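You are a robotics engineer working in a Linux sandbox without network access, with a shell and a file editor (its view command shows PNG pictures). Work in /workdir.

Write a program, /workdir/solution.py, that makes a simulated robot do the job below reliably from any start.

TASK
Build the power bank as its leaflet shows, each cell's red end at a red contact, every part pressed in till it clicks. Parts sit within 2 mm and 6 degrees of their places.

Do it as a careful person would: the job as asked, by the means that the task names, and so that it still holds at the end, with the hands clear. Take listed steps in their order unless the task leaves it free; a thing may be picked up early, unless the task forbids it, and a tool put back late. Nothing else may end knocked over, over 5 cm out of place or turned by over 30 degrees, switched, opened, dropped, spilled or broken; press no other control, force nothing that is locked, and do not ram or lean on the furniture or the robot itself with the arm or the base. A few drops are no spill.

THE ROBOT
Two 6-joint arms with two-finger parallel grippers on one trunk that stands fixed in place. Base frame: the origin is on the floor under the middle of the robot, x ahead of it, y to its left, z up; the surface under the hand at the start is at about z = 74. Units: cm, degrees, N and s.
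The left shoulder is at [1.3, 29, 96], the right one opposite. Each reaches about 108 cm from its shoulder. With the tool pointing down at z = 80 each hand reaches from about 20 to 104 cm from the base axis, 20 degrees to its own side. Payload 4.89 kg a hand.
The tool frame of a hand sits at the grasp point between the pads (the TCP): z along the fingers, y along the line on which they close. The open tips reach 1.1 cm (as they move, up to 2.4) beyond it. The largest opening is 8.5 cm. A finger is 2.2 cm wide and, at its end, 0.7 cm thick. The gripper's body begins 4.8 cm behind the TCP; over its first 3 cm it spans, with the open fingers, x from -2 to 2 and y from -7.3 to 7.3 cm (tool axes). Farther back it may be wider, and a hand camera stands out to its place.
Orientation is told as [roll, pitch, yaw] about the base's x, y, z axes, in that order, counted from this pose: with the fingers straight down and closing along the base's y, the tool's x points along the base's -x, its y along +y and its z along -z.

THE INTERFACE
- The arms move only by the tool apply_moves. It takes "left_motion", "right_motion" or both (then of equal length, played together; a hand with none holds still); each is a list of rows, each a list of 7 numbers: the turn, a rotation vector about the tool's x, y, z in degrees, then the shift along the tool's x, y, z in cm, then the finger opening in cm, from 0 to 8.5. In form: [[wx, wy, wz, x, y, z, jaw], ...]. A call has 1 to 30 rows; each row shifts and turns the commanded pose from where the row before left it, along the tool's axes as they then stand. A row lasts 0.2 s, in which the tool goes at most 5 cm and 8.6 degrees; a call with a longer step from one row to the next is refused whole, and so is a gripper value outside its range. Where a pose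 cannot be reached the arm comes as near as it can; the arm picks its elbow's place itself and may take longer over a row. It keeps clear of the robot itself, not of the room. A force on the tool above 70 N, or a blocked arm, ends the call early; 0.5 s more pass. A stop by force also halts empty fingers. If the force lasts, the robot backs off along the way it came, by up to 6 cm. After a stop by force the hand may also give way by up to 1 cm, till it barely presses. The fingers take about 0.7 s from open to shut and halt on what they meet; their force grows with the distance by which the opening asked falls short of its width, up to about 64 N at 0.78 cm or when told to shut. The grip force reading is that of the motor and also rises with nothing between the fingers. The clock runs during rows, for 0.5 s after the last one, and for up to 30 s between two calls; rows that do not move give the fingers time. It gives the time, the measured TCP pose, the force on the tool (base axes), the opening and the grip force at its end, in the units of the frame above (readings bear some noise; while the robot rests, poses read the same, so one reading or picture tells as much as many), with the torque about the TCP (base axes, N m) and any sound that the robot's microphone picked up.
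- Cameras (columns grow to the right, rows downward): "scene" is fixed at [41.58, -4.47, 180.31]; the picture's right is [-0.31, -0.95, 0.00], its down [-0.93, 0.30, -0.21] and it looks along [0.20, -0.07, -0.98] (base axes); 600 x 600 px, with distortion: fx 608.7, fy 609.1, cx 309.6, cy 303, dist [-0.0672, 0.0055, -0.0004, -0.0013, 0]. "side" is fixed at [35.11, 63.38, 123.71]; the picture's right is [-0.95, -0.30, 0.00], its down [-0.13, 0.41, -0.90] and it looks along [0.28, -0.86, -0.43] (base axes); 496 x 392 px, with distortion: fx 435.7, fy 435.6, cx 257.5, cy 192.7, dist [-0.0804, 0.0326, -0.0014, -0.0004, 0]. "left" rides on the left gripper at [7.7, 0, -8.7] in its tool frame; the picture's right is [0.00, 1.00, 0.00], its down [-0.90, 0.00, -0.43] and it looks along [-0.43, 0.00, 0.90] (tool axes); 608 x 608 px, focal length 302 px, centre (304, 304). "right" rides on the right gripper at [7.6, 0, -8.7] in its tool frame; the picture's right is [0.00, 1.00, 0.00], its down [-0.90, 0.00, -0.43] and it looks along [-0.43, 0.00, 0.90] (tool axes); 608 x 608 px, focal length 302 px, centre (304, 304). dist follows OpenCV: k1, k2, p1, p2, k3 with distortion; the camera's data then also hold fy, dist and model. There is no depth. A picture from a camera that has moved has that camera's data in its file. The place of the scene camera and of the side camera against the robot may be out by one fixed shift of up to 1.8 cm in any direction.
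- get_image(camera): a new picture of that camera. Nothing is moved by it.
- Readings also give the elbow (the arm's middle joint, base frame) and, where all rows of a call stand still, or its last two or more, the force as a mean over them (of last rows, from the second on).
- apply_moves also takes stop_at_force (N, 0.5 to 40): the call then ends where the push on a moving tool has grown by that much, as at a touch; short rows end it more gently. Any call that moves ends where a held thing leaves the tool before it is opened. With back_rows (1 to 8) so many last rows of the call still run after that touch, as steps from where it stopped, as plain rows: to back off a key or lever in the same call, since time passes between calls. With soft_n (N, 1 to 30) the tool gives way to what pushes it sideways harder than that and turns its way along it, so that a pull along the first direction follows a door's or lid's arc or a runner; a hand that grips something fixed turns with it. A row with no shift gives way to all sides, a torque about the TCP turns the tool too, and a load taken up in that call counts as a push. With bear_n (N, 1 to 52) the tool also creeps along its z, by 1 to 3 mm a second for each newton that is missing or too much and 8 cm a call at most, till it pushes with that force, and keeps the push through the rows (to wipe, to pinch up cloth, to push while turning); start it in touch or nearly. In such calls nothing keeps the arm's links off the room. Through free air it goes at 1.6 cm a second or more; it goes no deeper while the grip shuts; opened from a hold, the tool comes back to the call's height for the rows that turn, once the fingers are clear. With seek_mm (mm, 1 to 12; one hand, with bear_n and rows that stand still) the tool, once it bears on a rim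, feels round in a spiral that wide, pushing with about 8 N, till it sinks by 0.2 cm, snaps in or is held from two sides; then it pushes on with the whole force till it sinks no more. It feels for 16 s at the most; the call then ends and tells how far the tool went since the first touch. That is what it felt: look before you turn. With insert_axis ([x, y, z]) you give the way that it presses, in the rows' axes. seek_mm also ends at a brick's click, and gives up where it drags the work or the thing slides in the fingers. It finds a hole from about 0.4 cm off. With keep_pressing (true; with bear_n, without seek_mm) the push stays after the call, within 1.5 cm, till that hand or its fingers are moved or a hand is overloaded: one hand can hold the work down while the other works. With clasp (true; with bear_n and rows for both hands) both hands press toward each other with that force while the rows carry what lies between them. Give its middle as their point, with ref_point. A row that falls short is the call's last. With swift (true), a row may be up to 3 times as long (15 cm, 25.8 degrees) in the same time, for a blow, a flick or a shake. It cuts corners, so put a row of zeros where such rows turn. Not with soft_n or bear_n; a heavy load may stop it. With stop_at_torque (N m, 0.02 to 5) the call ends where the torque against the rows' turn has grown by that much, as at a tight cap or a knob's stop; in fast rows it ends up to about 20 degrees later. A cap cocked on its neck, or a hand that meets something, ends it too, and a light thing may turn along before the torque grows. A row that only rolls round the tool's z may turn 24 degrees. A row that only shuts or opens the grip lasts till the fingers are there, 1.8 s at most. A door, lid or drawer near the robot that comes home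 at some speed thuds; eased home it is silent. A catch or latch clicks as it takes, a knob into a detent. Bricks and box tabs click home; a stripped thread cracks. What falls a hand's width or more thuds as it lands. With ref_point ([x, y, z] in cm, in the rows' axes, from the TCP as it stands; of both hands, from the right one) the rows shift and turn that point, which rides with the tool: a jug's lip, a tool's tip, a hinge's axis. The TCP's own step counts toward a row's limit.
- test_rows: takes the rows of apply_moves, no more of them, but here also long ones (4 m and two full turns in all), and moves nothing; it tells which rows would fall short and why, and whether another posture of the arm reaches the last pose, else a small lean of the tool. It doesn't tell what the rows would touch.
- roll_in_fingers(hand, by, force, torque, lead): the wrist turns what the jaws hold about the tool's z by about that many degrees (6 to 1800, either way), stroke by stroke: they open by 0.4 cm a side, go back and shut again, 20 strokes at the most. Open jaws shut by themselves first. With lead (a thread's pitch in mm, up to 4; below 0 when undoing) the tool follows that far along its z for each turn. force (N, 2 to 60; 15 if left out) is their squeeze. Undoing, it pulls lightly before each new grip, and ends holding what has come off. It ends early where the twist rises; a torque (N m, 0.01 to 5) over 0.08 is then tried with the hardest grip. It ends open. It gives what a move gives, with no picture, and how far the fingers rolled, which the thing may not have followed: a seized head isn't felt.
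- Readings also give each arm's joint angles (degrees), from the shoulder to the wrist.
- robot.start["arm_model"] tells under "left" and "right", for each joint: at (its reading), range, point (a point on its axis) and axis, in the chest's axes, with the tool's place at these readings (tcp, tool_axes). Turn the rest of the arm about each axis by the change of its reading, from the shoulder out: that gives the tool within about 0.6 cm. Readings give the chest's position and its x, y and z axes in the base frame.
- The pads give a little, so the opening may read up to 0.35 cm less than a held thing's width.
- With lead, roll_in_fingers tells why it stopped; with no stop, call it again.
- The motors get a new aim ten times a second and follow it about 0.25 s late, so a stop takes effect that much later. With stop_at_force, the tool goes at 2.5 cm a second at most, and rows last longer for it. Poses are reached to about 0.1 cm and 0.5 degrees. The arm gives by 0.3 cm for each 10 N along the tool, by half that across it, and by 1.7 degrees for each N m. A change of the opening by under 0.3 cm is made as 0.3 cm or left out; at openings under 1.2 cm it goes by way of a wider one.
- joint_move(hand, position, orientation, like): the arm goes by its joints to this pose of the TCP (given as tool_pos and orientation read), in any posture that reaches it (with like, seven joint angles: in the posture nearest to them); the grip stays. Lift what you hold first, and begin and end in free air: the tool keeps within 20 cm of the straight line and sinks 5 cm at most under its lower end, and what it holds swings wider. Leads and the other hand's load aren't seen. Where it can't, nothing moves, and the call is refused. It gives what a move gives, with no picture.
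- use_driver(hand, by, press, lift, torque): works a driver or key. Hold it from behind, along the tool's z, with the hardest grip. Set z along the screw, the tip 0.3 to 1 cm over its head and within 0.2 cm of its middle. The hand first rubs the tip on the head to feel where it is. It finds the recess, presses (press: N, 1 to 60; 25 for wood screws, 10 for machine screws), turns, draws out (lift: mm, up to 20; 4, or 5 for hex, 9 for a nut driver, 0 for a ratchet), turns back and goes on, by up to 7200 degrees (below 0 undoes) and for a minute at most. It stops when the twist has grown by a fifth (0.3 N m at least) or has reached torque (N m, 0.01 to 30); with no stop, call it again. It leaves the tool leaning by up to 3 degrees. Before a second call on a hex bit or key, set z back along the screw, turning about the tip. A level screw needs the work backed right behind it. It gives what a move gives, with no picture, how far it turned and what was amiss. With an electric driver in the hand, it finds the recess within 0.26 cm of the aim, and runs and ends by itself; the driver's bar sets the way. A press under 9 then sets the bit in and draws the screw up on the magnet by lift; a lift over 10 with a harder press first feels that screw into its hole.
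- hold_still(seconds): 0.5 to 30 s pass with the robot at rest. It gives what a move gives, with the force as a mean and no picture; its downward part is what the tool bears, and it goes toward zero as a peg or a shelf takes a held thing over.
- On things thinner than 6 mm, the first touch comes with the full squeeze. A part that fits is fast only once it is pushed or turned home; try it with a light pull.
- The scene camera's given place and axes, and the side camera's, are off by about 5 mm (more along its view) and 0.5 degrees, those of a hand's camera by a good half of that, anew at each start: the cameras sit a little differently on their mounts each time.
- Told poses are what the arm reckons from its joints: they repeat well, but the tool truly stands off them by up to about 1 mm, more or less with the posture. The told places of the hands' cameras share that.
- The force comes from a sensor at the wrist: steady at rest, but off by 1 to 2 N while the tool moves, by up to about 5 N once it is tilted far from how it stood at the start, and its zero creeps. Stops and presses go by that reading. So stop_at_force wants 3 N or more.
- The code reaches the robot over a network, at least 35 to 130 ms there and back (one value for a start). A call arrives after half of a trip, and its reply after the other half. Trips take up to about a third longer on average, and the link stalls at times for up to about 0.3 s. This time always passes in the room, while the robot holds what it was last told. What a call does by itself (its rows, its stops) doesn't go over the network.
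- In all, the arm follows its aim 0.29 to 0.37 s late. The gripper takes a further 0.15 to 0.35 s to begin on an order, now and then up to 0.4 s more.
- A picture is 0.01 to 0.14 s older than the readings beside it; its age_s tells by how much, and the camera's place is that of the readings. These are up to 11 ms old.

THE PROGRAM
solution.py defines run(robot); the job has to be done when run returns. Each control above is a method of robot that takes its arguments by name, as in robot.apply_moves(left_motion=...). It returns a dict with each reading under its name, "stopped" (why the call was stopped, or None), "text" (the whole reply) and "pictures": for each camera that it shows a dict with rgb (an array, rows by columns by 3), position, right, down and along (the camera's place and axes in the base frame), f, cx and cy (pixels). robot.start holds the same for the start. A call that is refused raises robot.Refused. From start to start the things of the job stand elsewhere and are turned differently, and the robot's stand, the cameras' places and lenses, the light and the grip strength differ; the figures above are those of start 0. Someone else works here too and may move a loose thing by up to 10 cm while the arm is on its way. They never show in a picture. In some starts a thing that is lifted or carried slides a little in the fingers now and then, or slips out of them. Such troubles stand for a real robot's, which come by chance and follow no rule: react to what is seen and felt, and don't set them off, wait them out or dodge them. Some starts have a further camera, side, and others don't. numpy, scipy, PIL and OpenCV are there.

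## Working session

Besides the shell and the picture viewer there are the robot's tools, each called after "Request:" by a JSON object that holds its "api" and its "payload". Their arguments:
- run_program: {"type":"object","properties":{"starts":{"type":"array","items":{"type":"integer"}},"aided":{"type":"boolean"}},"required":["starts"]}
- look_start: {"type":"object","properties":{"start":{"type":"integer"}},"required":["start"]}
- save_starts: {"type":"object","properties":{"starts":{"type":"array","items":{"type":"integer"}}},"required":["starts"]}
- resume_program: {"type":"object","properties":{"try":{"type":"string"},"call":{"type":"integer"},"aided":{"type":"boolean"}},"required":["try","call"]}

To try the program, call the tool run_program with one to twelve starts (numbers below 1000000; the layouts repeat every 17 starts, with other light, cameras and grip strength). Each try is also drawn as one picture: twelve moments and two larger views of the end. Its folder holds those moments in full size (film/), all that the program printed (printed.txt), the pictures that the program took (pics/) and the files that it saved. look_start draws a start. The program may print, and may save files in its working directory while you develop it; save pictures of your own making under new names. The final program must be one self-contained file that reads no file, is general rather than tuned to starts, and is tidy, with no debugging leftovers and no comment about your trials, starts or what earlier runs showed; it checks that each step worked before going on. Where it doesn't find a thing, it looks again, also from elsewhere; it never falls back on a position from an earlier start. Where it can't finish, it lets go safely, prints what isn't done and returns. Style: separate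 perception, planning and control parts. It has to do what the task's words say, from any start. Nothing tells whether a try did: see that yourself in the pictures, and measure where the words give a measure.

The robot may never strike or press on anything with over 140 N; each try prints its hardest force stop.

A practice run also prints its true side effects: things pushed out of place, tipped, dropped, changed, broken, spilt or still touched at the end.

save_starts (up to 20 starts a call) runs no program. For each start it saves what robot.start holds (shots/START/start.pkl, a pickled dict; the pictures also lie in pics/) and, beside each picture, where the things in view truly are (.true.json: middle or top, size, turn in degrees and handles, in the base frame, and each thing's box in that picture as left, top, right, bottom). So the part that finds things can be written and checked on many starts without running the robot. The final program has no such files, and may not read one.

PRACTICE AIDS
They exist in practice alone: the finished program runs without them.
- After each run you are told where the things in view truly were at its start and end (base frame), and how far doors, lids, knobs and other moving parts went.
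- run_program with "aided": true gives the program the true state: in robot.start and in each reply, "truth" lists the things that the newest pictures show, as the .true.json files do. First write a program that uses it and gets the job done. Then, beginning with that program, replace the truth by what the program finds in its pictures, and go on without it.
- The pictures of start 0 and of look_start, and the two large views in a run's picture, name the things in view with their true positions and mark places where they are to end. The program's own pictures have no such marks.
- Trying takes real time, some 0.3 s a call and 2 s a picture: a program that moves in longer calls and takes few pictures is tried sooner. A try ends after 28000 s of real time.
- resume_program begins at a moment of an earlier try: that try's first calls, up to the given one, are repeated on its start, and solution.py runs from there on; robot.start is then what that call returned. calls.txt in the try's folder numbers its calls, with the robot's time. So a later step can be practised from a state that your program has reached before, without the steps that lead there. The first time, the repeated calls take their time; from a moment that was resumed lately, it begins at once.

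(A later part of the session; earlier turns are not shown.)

View /workdir/tmp/a.png

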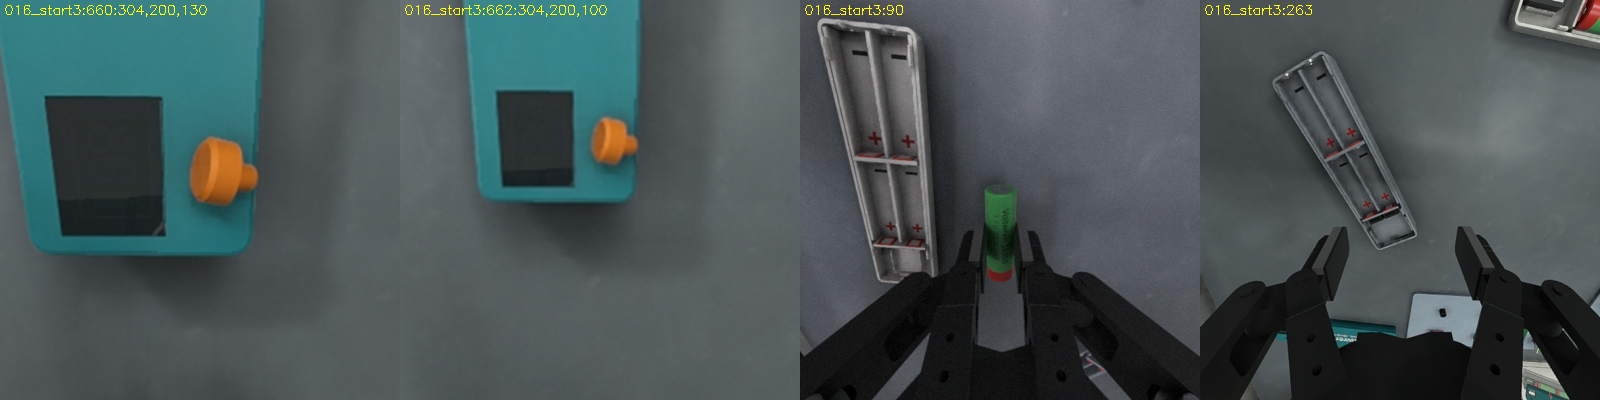

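```bash
cd /workdir; wc -l dev/*.py; cat dev/p1_model.py
```

```text
   51 dev/base.py
   81 dev/base2.py
   16 dev/e1.py
   24 dev/e2.py
   27 dev/e3.py
   35 dev/e4.py
   33 dev/e5.py
   19 dev/e6.py
   31 dev/e7.py
   76 dev/hook.py
  324 dev/p1_model.py
  380 dev/p2_perception.py
  237 dev/p3_planning.py
  456 dev/p4_control.py
 1790 total
"""Builds the power bank in the order of its leaflet.

Model       the parts' shapes, colours and seats, and the shape of the hand
Perception  finds parts by their colours and measures them by their edges
Planning    chooses the building site, viewpoints, grasps and the arm
Control     moves the arms, sets and presses each part and checks it

Lengths are in cm, angles in degrees, forces in N. A pose is a 4x4 matrix. A part's
x axis points to the bank's port end and its z axis up. A hand's pose has its
origin at the TCP, z from the fingertips to the wrist, y along the line on which
the fingers close and x away from the camera.
"""
from collections import Counter
from dataclasses import dataclass, field, replace
from itertools import product

import cv2
import numpy as np
from scipy.ndimage import map_coordinates, maximum_filter1d, minimum_filter1d
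from scipy.spatial.transform import Rotation


# ======================================================================== Model

def frame(x=0.0, y=0.0, z=0.0, yaw=0.0, pitch=0.0, roll=0.0):
    pose = np.eye(4)
    pose[:3, :3] = Rotation.from_euler("xyz", [roll, pitch, yaw], degrees=True).as_matrix()
    pose[:3, 3] = x, y, z
    return pose


def twist(motion):
    """The pose of a shift followed by a rotation vector."""
    pose = np.eye(4)
    pose[:3, :3] = Rotation.from_rotvec(motion[3:6], degrees=True).as_matrix()
    pose[:3, 3] = motion[:3]
    return pose


def untwist(pose):
    return np.r_[pose[:3, 3], Rotation.from_matrix(pose[:3, :3]).as_rotvec(degrees=True)]


def inverse(pose):
    return np.linalg.inv(pose)


def carry(pose, points):
    return np.asarray(points, float) @ pose[:3, :3].T + pose[:3, 3]


def yaw_of(pose):
    return np.degrees(np.arctan2(pose[1, 0], pose[0, 0]))


def pitch_of(pose):
    return -np.degrees(np.arcsin(np.clip(pose[2, 0], -1, 1)))


def roll_of(pose):
    return np.degrees(np.arctan2(pose[2, 1], pose[2, 2]))


def tilt_of(pose):
    return np.degrees(np.arccos(np.clip(pose[2, 2], -1, 1)))


def levelled(pose):
    return frame(*pose[:3, 3], yaw_of(pose))


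def raised(pose, height):
    return frame(z=height) @ pose


def apart(a, b):
    """The horizontal distance between two poses."""
    return np.linalg.norm(a[:2, 3] - b[:2, 3])


def wrapped(angle):
    return (angle + 180) % 360 - 180


def lattice(xs, ys, zs):
    return np.array(list(product(*(np.atleast_1d(v) for v in (xs, ys, zs)))), float)


def oblong(x, y, half_x, half_y, z):
    return lattice((x - half_x, x + half_x), (y - half_y, y + half_y), z)


def rounded(half_x, half_y, radius, zs):
    """The corners of a box with round upright edges."""
    turn = np.radians(np.arange(0, 91, 22.5))
    arc = np.c_[half_x + radius * (np.cos(turn) - 1), half_y + radius * (np.sin(turn) - 1)]
    return np.array([[*(point * sign), z] for point in arc for sign in product((-1, 1), repeat=2)
                     for z in np.atleast_1d(zs)])


def ring(radius, heights):
    turn = np.radians(np.arange(0, 360, 11.25))
    return np.array([[radius * np.cos(a), radius * np.sin(a), z] for a in turn for z in heights])


def barrel(radius, ends):
    return ring(radius, ends)[:, [2, 0, 1]]


def block(xs, ys, zs):
    """A box as its lowest and highest corner."""
    return np.sort(np.array([xs, ys, zs], float), axis=1).T


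TABLE = 74.0

# Mixes of red, green and blue that are higher inside a patch than around it.
LIGHT, DARK = (1 / 3, 1 / 3, 1 / 3), (-1 / 3, -1 / 3, -1 / 3)
RED, GREEN, TEAL = (1, -1, 0), (-1, 1, 0), (-1, 0.5, 0.5)
YELLOW, ORANGE, NOT_TEAL = (0.5, 0.5, -1), (1, 0, -1), (1, -0.5, -0.5)


@dataclass(eq=False)
class Patch:
    """A convex body or mark whose outline can be seen; `along` keeps the edges of one axis only."""
    points: np.ndarray
    tint: tuple
    along: int = None
    weight: float = 1.0


@dataclass(eq=False)
class Part:
    name: str
    half: tuple                 # half its length and width
    top: float                  # its highest level above its origin
    rests: tuple                # heights above the table at which its origin is looked for
    signature: list             # (colour, points that have it); the first point is the anchor
    patches: list
    walls: list = field(default_factory=list)       # boxes that hide its own marks
    turns: tuple = (0,)         # yaws under which it is the same part
    tip_level: float = 0.3      # level of the fingertips on it in a grasp
    grip_shift: float = 0.0     # place of the fingers along it in a grasp
    squeeze: float = 0.35
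    margin: float = 1.2         # how much wider than it the fingers open
    bottom: float = 0.0

    @property
    def width(self):
        return 2 * self.half[1]

    def box(self, grow=0.0):
        x, y = self.half[0] + grow, self.half[1] + grow
        return block((-x, x), (-y, y), (self.bottom - grow, self.top + grow))


BAY_Y, BAY_X = 1.11, (-5.72, 1.39)


def shell(name, floor, rim, tone, extra, **grasp):
    """A shell with four bays, their marks at the level `floor`, and its rim at the level `rim`."""
    plus, minus, dividers = (-3.32, 3.79), (-8.12, -1.015), ((-2.29, -2.03), (4.81, 5.01))
    patches = [Patch(lattice((9.11, 9.3), (-2, 2), rim), LIGHT, 1),
               Patch(lattice((-9.3, -9.11), (-2, 2), rim), LIGHT, 1),
               Patch(lattice((-8.8, -2.5), (-0.1, 0.1), rim), LIGHT, 0),
               Patch(lattice((-1.8, 4.6), (-0.1, 0.1), rim), LIGHT, 0)]
    patches += [Patch(lattice(xs, (-2, 2), rim + 0.29), LIGHT, 1) for xs in dividers]
    walls = [block(xs, (-2.12, 2.12), (0, rim + 0.28)) for xs in dividers]
    walls += [block((-9.1, 4.8), (-0.1, 0.1), (0, rim - 0.01))]
    for side in (-1, 1):
        y = side * BAY_Y
        patches += [Patch(lattice((-7.5, 4.7), (side * 2.12, side * 2.55), rim), LIGHT, 0),
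                    Patch(lattice((6.2, 8.8), (side * 2.36, side * 2.55), rim), LIGHT, 0)]
        patches += [Patch(oblong(x, y, 0.115, 0.44, floor), DARK, weight=2) for x in minus]
        for x in plus:
            patches += [Patch(oblong(x, y, 0.115, 0.44, floor), RED, weight=2),
                        Patch(oblong(x, y, 0.44, 0.115, floor), RED, weight=2)]
        walls += [block((-9.3, 9.3), (side * 2.12, side * 2.55), (0, rim - 0.01)),
                  block((side * 9.11, side * 9.3), (-2.55, 2.55), (0, rim - 0.01))]
    floors = lattice((-6.5, -4.6, 0.5, 2.5), (-BAY_Y, BAY_Y), floor)
    signature = [("reddish", lattice(plus[1], (BAY_Y, -BAY_Y), floor)),
                 ("reddish", lattice(plus[0], (BAY_Y, -BAY_Y), floor)),
                 ("plain", floors), (tone, floors)]
    return Part(name, (9.3, 2.55), rim + 0.3, (0.0,), signature, patches + extra, walls, margin=1.8, **grasp)


WHITE = shell("white bottom shell", 0.26, 1.2, "whitish", [], tip_level=0.45)

FUSE_X, FUSE_Y = 5.5, 0.9
GREY = shell("grey middle shell", 1.17, 2.08, "greyish",
             [Patch(oblong(FUSE_X, y, 0.075, 0.57, 1.94), DARK, weight=3) for y in (-FUSE_Y, FUSE_Y)], tip_level=0.9)

CELL = Part(
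    "cell", (3.25, 0.92), 0.92, (0.92, 1.4),
    [("red", lattice((2.7, 2.45, 2.95), (0, -0.4, 0.4), 0.75)),
     ("green", lattice((-2.8, -1.6, -0.4, 0.8, 1.7), (-0.45, 0, 0.45), 0.75)),
     ("green", lattice((-2.8, -2.2), (-0.45, 0, 0.45), 0.75)),
     ("green", lattice((1.0, 1.7), (-0.45, 0, 0.45), 0.75))],
    [Patch(np.r_[barrel(0.91, (-3.15, 2.27)), barrel(0.84, [-3.22])], GREEN),
     Patch(np.r_[barrel(0.91, (2.27, 3.13)), barrel(0.84, [3.2])], RED)],
    [block((-3.1, 3.1), (-y, y), (-z, z)) for y, z in ((0.8, 0.4), (0.4, 0.8), (0.63, 0.63))],
    tip_level=-0.28, squeeze=0.4, margin=1.1, bottom=-0.92)

TORCH = Part(
    "torch module", (1.4, 1.1), 0.9, (1.3, 0.3),
    [("yellow", lattice(1.07, (0, -0.55, 0.55), 0.9)),
     ("light", lattice((-0.8, -0.4, 0.0), (-0.5, 0, 0.5), 0.9)),
     ("not yellow", lattice((-0.8, -0.2, 2.0), (-0.5, 0.5), 0.9)),
     ("not green", lattice((-0.8, 0.5), (-0.5, 0.5), 0.9))],
    [Patch(lattice((-1.12, 0.32), (-0.82, 0.82), 0.9), LIGHT),
     Patch(lattice((0.75, 1.39), (-0.92, 0.92), 0.9), YELLOW)],
    tip_level=0.45)

BOARD = Part(
    "control board", (1.35, 2.0), 1.1, (1.3, 0.3),
    [("green", np.r_[lattice(-1.05, (0, -1.6, -0.8), 0.78), lattice((-0.3, 0.5), (-1.6, 0.35), 0.78)]),
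     ("not green", lattice((-0.35, 0.35), (-0.85, -0.35), 0.78)),
     ("not green", np.r_[lattice((-2.0, 2.0), (-1, 1), 0.78), lattice(0, (-2.6, 2.6), 0.78)]),
     ("dark", lattice((-0.35, 0.35), (-0.85, -0.35), 0.78)),
     ("yellowish", lattice(1.09, (-1.0, -0.6, -0.2), 0.78))],
    [Patch(rounded(1.35, 2.0, 0.1, (0.65, 0.78)), GREEN),
     Patch(lattice((-0.75, 0.75), (-1.2, 0.0), 0.78), RED),
     Patch(lattice((0.98, 1.2), (-1.32, 0.1), 0.78), ORANGE)],
    tip_level=0.42)

FUSE = Part(
    "fuse", (0.2, 0.55), 1.6, (0.6,),
    [("red", lattice(0, (0, -0.3, 0.3), (1.4, 1.55))),
     ("not red", np.r_[lattice((-0.95, 0.95), (-0.4, 0.4), 1.3), lattice(0, (-1.2, 1.2), 1.3)]),
     ("not green", ring(1.5, [1.3])[::4])],
    [Patch(lattice((-0.2, 0.2), (-0.55, 0.55), (0.8, 1.6)), RED)],
    turns=(0, 180), tip_level=1.22, grip_shift=0.65, squeeze=0.8)

DISPLAY = Part(
    "display", (1.1, 0.9), 0.9, (1.3, 0.3),
    [("green", lattice(0.65, (-0.05, -0.3, 0.2), 0.9)),
     ("not green", np.r_[lattice((-0.5, 0.0, 1.3), (-0.4, 0.4), 0.9), lattice(0.65, (-1, 1), 0.9)]),
     ("not green", ring(1.7, [0.9])[::4]),
     ("dim", lattice((-0.75, -0.35, 0.05), (-0.55, 0, 0.55), 0.9))],
    [Patch(lattice((-0.99, 0.99), (-0.79, 0.79), 0.9), DARK),
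     Patch(lattice((0.47, 0.84), (-0.5, 0.4), 0.9), GREEN)],
    tip_level=0.5)

PORT_X, WINDOW_Y, BUTTON_Y = 7.52, -0.6, 1.5
COVER = Part(
    "top cover", (9.3, 2.55), 1.3, (0.0,),
    [("teal", np.r_[lattice(-8.4, (0, -1.8, 1.8), 1.3), lattice((-4, 0, 5.3), (-1.9, 1.9), 1.3)]),
     ("teal", lattice((6.6, 8.5), 1.9, 1.3)),
     ("not teal", lattice((7.0, 8.0), (-1.1, -0.1), 1.3)),
     ("not teal", np.r_[lattice(-10.5, (-1, 1), 1.3), lattice((-7, 7), (-3.8, 3.8), 0.6)])],
    [Patch(rounded(9.29, 2.54, 0.6, 1.28), TEAL),
     Patch(oblong(PORT_X, WINDOW_Y, 1.36, 1.16, 1.3), NOT_TEAL, weight=2),
     Patch(oblong(PORT_X, BUTTON_Y, 0.275, 0.275, 1.3), NOT_TEAL, weight=2)],
    tip_level=0.4, margin=1.8)

PANE = Part(
    "window pane", (1.35, 1.15), 0.3, (1.3, 0.3),
    [("smoked", lattice((0, -0.95, 0.95), (0, -0.75, 0.75), 0.3)),
     ("pale", np.r_[lattice((-2.4, 2.4), (-0.8, 0.8), 0.3), lattice((-1, 1), (-2.2, 2.2), 0.3)])],
    [Patch(lattice((-1.35, 1.35), (-1.15, 1.15), 0.3), DARK)],
    turns=(0, 180), tip_level=0.03)

BUTTON = Part(
    "power button", (0.6, 0.6), 1.2, (0.0, 0.5),
    [("orange", lattice((0, -0.25, 0.25), (0, -0.25, 0.25), 1.1)),
     ("not orange", ring(1.3, [0.9])[::4])],
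    [Patch(np.r_[ring(0.59, (0.55, 1.1)), ring(0.52, [1.2])], ORANGE)],
    turns=tuple(range(0, 360, 30)), tip_level=0.75)


@dataclass(eq=False)
class Step:
    part: Part
    seat: np.ndarray            # the part's pose in the frame of the bottom shell
    release: float              # how far above its seat the fingers let go of it
    face: float                 # level of the face that is pressed, above its origin
    spots: tuple = (0.0,)       # places along it where it is pressed, in turn


def cell_steps(level):
    return [Step(CELL, frame(x, y, level), 1.1, 0.92) for x in BAY_X for y in (BAY_Y, -BAY_Y)]


LEAFLET = [*cell_steps(1.18),
           Step(TORCH, frame(7.31, 0, 0.29), 0.2, 0.9),
           Step(GREY, frame(z=1.2), 0.3, 2.08, (1.0, 3.2, -5.5, 0.0)),
           *cell_steps(3.28),
           Step(BOARD, frame(PORT_X, 0, 2.37), 0.55, 0.78),
           Step(FUSE, frame(FUSE_X, -FUSE_Y, 2.42), 0.0, 1.6, (0.65,)),
           Step(FUSE, frame(FUSE_X, FUSE_Y, 2.42), 0.0, 1.6, (0.65,)),
           Step(DISPLAY, frame(PORT_X, WINDOW_Y, 3.15), 0.15, 0.9),
           Step(COVER, frame(z=3.28), 0.35, 1.3, (0.0, 4.5, -6.0, 2.0)),
           Step(PANE, frame(PORT_X, WINDOW_Y, 4.28), 0.35, 0.3),
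           Step(BUTTON, frame(PORT_X, BUTTON_Y, 4.03), 0.25, 1.2)]


def filled(host, places):
    """A shell as it looks with cells at these places."""
    if not len(places):
        return host
    caps, wraps = (np.concatenate([points + place for place in places]) for _, points in CELL.signature[:2])
    marks = np.concatenate([points for _, points in host.signature[:2]])
    bare = [mark for mark in marks if np.abs(places[:, :2] + [2.4, 0] - mark[:2]).sum(1).min() > 0.5]
    signature = [("red", caps), ("green", wraps)] + ([("reddish", np.array(bare))] if bare else [])
    patches = [replace(patch, points=patch.points + place, weight=0.3) for place in places for patch in CELL.patches]
    walls = [wall + place for place in places for wall in CELL.walls]
    return replace(host, signature=signature, patches=host.patches + patches, walls=host.walls + walls,
                   top=places[0, 2] + CELL.top)


def fingertip(opening):
    """How far the fingertips reach beyond the TCP."""
    return float(np.interp(opening, [0, 2, 3.5, 5, 6.8, 8.5], [2.33, 2.35, 2.26, 2.05, 1.63, 1.02]))


def hand_blocks(opening):
    """Boxes around the fingers, their links and the gripper's body, in the hand's frame."""
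    gap, tip = opening / 2, -fingertip(opening) - 0.07
    blocks = [block((-2.4, 2.4), (-8, 8), (4.0, 9))]
    for side in (-1, 1):
        blocks += [block((-1.2, 1.2), (side * (gap - 0.08), side * (gap + 0.8)), (tip - 0.08, 5)),
                   block((-1.5, 1.5), (side * gap, side * (gap + 1.6)), (tip + 1.5, 5)),
                   block((-2.0, 2.0), (side * gap, side * (gap + 5)), (tip + 3.6, 5))]
    return blocks
```

```bash
cd /workdir; cat dev/p3_planning.py
```

```text
# ===================================================================== Planning

LOOSE_TOP = 2.5     # no loose part stands higher above the table


def distance_to(solids, points):
    """How near the points come to the solids."""
    nearest = np.inf
    for pose, box in solids:
        local = carry(inverse(pose), points)
        nearest = min(nearest, np.linalg.norm(local - np.clip(local, *box), axis=-1).min())
    return nearest


def hand_points(opening):
    """Points on the underside of the fingers, the gripper and its camera."""
    boxes = [*hand_blocks(opening), block((-10, -2.4), (-2.5, 2.5), (6.5, 12))]
    return np.concatenate([lattice(np.linspace(low[0], high[0], 5), np.linspace(low[1], high[1], 3), low[2])
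                           for low, high in boxes])


class Scene:
    """What is built so far and where the other parts are believed to be."""

    def __init__(self):
        self.room = Room(TABLE)
        self.loose = {}             # for each kind of part its likely poses, the surest first
        self.bank = None            # the pose of the bottom shell, once it lies on the building site
        self.done = []
        self.strayed = set()        # the kinds of which a part has left the fingers out of place

    def wanted(self):
        parts = [step.part for step in LEAFLET if step not in self.done]
        return Counter(parts if self.bank is not None else [WHITE, *parts])

    def seat(self, step):
        return self.bank @ step.seat

    def height(self):
        return max([WHITE.top] + [step.seat[2, 3] + step.part.top for step in self.done])

    def host(self):
        """The topmost shell as it looks now, and its pose in the bank."""
        part, seat, cells = WHITE, np.eye(4), []
        for step in self.done:
            if step.part in (GREY, COVER):
                part, seat, cells = step.part, step.seat, []
            elif step.part is CELL:
                cells.append(step.seat[:3, 3] - seat[:3, 3])
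        return replace(filled(part, np.array(cells)), rests=(seat[2, 3],)), seat

    def bank_solids(self, grow=0.0):
        if self.bank is None:
            return []
        return [(self.bank, replace(WHITE, top=self.height()).box(grow))]

    def built_solids(self):
        """The walls of the topmost shell and what is seated in it."""
        if self.bank is None:
            return []
        host, place = self.host()
        inside = [(self.seat(step), step.part.box()) for step in self.done if step.part is not CELL and step.part.half[0] < 5]
        return [(self.bank @ place, wall) for wall in host.walls or [host.box()]] + inside

    def on_bank(self, pose, margin=0.3):
        return self.bank is not None and np.all(np.abs((inverse(self.bank) @ pose)[:2, 3]) < np.add(WHITE.half, margin))

    def sightings(self, view, part):
        """The loose parts of a kind that a view shows, on the table or on the bank, as (quality, pose)."""
        results = sight(view, part, self.room, self.bank_solids(0.3))
        if self.bank is not None and part in self.strayed:
            levels = np.arange(self.height(), self.height() - 2.3, -0.75) - part.bottom
            seats = [self.seat(step) for step in self.done if step.part is part]
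            results += [(quality, pose) for quality, pose in sight(view, replace(part, rests=levels), self.room, tries=24, cluster=0.6)
                        if self.on_bank(pose, 1.5) and all(apart(pose, seat) > 0.6 for seat in seats)]
        return [(quality, pose) for quality, pose in results if quality > 0.3]

    def obstacles(self, but):
        return self.loose_solids(but) + self.built_solids()

    def loose_solids(self, but=None):
        wanted = self.wanted()
        return [(pose, part.box()) for part, poses in self.loose.items()
                for pose in poses[:wanted[part]] if pose is not but]

    def revise(self, part, old, *new):
        """Puts new knowledge of a loose part in place of the old."""
        self.loose[part] = [*new, *(pose for pose in self.loose.get(part, [])
                                    if pose is not old and all(apart(pose, other) > 1.2 for other in new))]

    def site(self):
        """A bare place for the bottom shell, well within the reach of both hands."""
        room, shell = self.room, self.loose[WHITE][0]
        others = self.loose_solids(but=shell)
        footprint = lattice(np.linspace(-9.3, 9.3, 13), (-2.6, 0, 2.6), 0.5)
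        surround = lattice(np.linspace(-11, 11, 15), np.linspace(-5, 5, 7), 0.5)

        def merit(site):
            points = carry(site, surround)
            own = np.all(np.abs(carry(inverse(shell), points)[:, :2]) < np.add(WHITE.half, 1.5), axis=1)
            bare = room.bare[np.searchsorted(room.XS, points[:, 0]), np.searchsorted(room.YS, points[:, 1])]
            free = min(distance_to(others, carry(site, footprint)), 4.5)
            return 3 * free + 20 * np.mean(bare | own) - 0.25 * np.hypot(site[0, 3] - 45, site[1, 3] + 10)

        return max((frame(x, y, room.table, -90) for x in range(37, 58) for y in range(-22, 5, 2)), key=merit)


class Reach:
    """What one arm can reach in the room, from the lengths of its links."""
    SPAN, SIDE_STEP, WRIST, HAND, GIRTH = 80.5, 13.4, 10.0, 24.2, 9.0

    def __init__(self, start, side, room):
        self.shoulder = np.add(start["chest position"], start["arm_model"][side]["point"][0])
        self.inward, self.room = 1 if side == "right" else -1, room
        self.park = frame(74, self.shoulder[1] + 4 * self.inward, room.table + 36)

    def heading(self, hand):
        x, y, _ = carry(hand, (0, 0, self.HAND)) - self.shoulder
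        return np.degrees(np.arctan2(y, x) - self.inward * np.arcsin(min(1, self.SIDE_STEP / np.hypot(x, y))))

    def wound(self, hand):
        """The hand's yaw as the wrist comes to it without passing its stop."""
        heading = self.heading(hand)
        return heading + wrapped(yaw_of(hand) - heading)

    def allows(self, hand, points=hand_points(5)):
        """Whether the hand can be at this pose, with the arm and these points of it clear of the room."""
        across = frame(yaw=self.heading(hand))[:3, 1]
        outward = np.cross(across, hand[:3, 2])
        outward /= np.linalg.norm(outward)
        wrist = carry(hand, (0, 0, self.HAND)) - self.WRIST * outward - self.inward * self.SIDE_STEP * across
        points = carry(hand, points)
        return (np.linalg.norm(wrist - self.shoulder) < self.SPAN and outward @ hand[:3, 0] > np.cos(np.radians(163))
                and min(wrist[1] - self.GIRTH, points[:, 1].min() - 0.3) > self.room.wall
                and not self.room.behind_leaflet(points, 0.5).any())

    def between(self, start, goal, stride=4.5, sweep=8.0):
        """Poses along the straight way, near enough together for one row each."""
        first, last = (np.r_[pose[:3, 3], self.wound(pose), pitch_of(pose), roll_of(pose)] for pose in (start, goal))
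        span = last - first
        count = int(max(np.linalg.norm(span[:3]) / stride, np.abs(span[3:]).sum() / sweep)) + 1
        return [frame(*(first + span * k / count)) for k in range(1, count + 1)]

    def route(self, start, goal, level, points):
        """Corners of a way on which these points of the hand and its load stay above a level."""
        ends = [raised(pose, max(0, level - carry(pose, points)[:, 2].min())) for pose in (start, goal)]
        leave, arrive = (frame(0.4 * (58 - pose[0, 3]), 0.4 * (-12 - pose[1, 3]), 2) @ pose for pose in ends)
        for middle in ([], [leave], [arrive], [leave, arrive]):
            corners = [ends[0], *middle, ends[1]]
            poses = [pose for pair in zip(corners, corners[1:]) for pose in self.between(*pair)]
            if all(self.allows(pose, points) for pose in poses[1:-1]):
                break
        return [*corners, goal]


@dataclass(eq=False)
class Grasp:
    pose: np.ndarray            # the part's pose, under the turn in which it will be seated
    hand: np.ndarray            # the hand's pose relative to the part
    opening: float
    cost: float


def holds_on(part):
    """Poses of the hand relative to a part, as (cost, pose), the plainest first."""
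    slack = min(4.0, part.half[0] - 2) if part.half[0] > 3 else 0
    holds = []
    for flip, shift, pitch in product((0, 180), np.unique(np.linspace(-slack, slack, 5)), (0, -12, 12, -24, 24)):
        drop = 1.1 * np.sin(np.radians(abs(pitch)))
        level = max(part.tip_level, min(part.bottom + 0.25, part.tip_level) + drop)
        if level < part.top - 0.15:
            hand = frame(part.grip_shift + shift, 0, level, flip, pitch) @ frame(z=fingertip(part.width))
            holds.append((flip / 300 + abs(shift) / 2 + abs(pitch) / 5, hand))
    return sorted(holds, key=lambda hold: hold[0])


def plan_grasp(reach, now, part, pose, seat, obstacles):
    """The best grasp on a part with which this arm can also bring it to its seat, or None."""
    best = None
    for cost, hand in holds_on(part):
        if best and cost > best.cost:
            break
        if not reach.allows(seat @ hand):
            continue
        for turn, margin in product(part.turns, (part.margin, 0.7)):
            turned, opening = pose @ frame(yaw=turn), part.width + margin
            points, place = hand_points(opening), turned @ hand
            if all(reach.allows(raised(place, lift), points) for lift in (0, 6)):
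                winding = sum(abs(reach.wound(place) - reach.wound(other)) for other in (now, seat @ hand))
                crowding = max(0, 0.5 - distance_to(obstacles, carry(place, points)))
                crossing = max(0, reach.inward * place[1, 3] - 12)
                total = cost + winding / 500 + 12 * crowding + crossing / 4 + part.margin - margin
                if not best or total < best.cost:
                    best = Grasp(turned, hand, opening, total)
    return best


def plan_drag(reach, part, pose):
    """Hand poses that hook a part lying along the wall with both fingertips and draw it out, or None."""
    facing = levelled(pose) @ frame(yaw=90 if pose[0, 0] < 0 else -90)
    behind = facing @ frame(part.half[1] + 1.3 + 0.55 * part.top, 0, part.bottom + 0.75, 0, -27)
    hook = behind @ frame(z=fingertip(8))
    if not reach.allows(hook, hand_points(8)):
        return None
    for way in np.arange(2, 14):
        if reach.allows(frame(y=way) @ levelled(pose) @ frame(z=3)):
            return hook, frame(y=way + 2.5) @ hook
    return None


def top_view(reach, part, hand, level):
    """A pose above a grasp from which the camera looks down on the part, the fingertips above this level."""
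    above = raised(hand, level + 2.4 - hand[2, 3])
    forward = levelled(hand)[:3, 0]
    options = [(3, 5), (0, 6), (-4, 8)] if part.half[0] > 5 else [(7, 0), (4, 2), (0, 4), (-4, 6)]
    poses = [frame(*(ahead * forward + [0, 0, rise])) @ above for ahead, rise in options]
    return next((pose for pose in poses if reach.allows(pose)), raised(above, 3))


def side_views(hover):
    """Poses on both sides of the one over a seat, from which the camera sees past a held shell."""
    return [frame(*(side * levelled(hover)[:3, 1])) @ hover for side in (-7.5, 7.5)]


def calibration_views(shell):
    """Hand poses turned and tilted about a shell, which reveal how the camera is mounted."""
    stations = [(-4, 5, 0, 0, 0), (4, -5, 0, 18, 0), (3, 3, 45, 0, 20), (-5, 0, 90, -12, 0), (5, 0, 90, 22, 0),
                (0, -3, 135, 0, -20), (-3, -5, 180, 0, 0), (0, 5, 180, 0, 0)]
    return [shell @ frame(x, y, 1, *attitude) @ frame(4, 0, 9) for x, y, *attitude in stations]


def survey_views(side, table, again):
    """Poses from which one hand's camera takes in its half of the table; others each time."""
    y = (-33 if side == "right" else 9) + (0, 4, -2)[again % 3]
    return [frame(x + (0, -4, 3)[again % 3], y, table + 24) for x in (52, 77)]
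```

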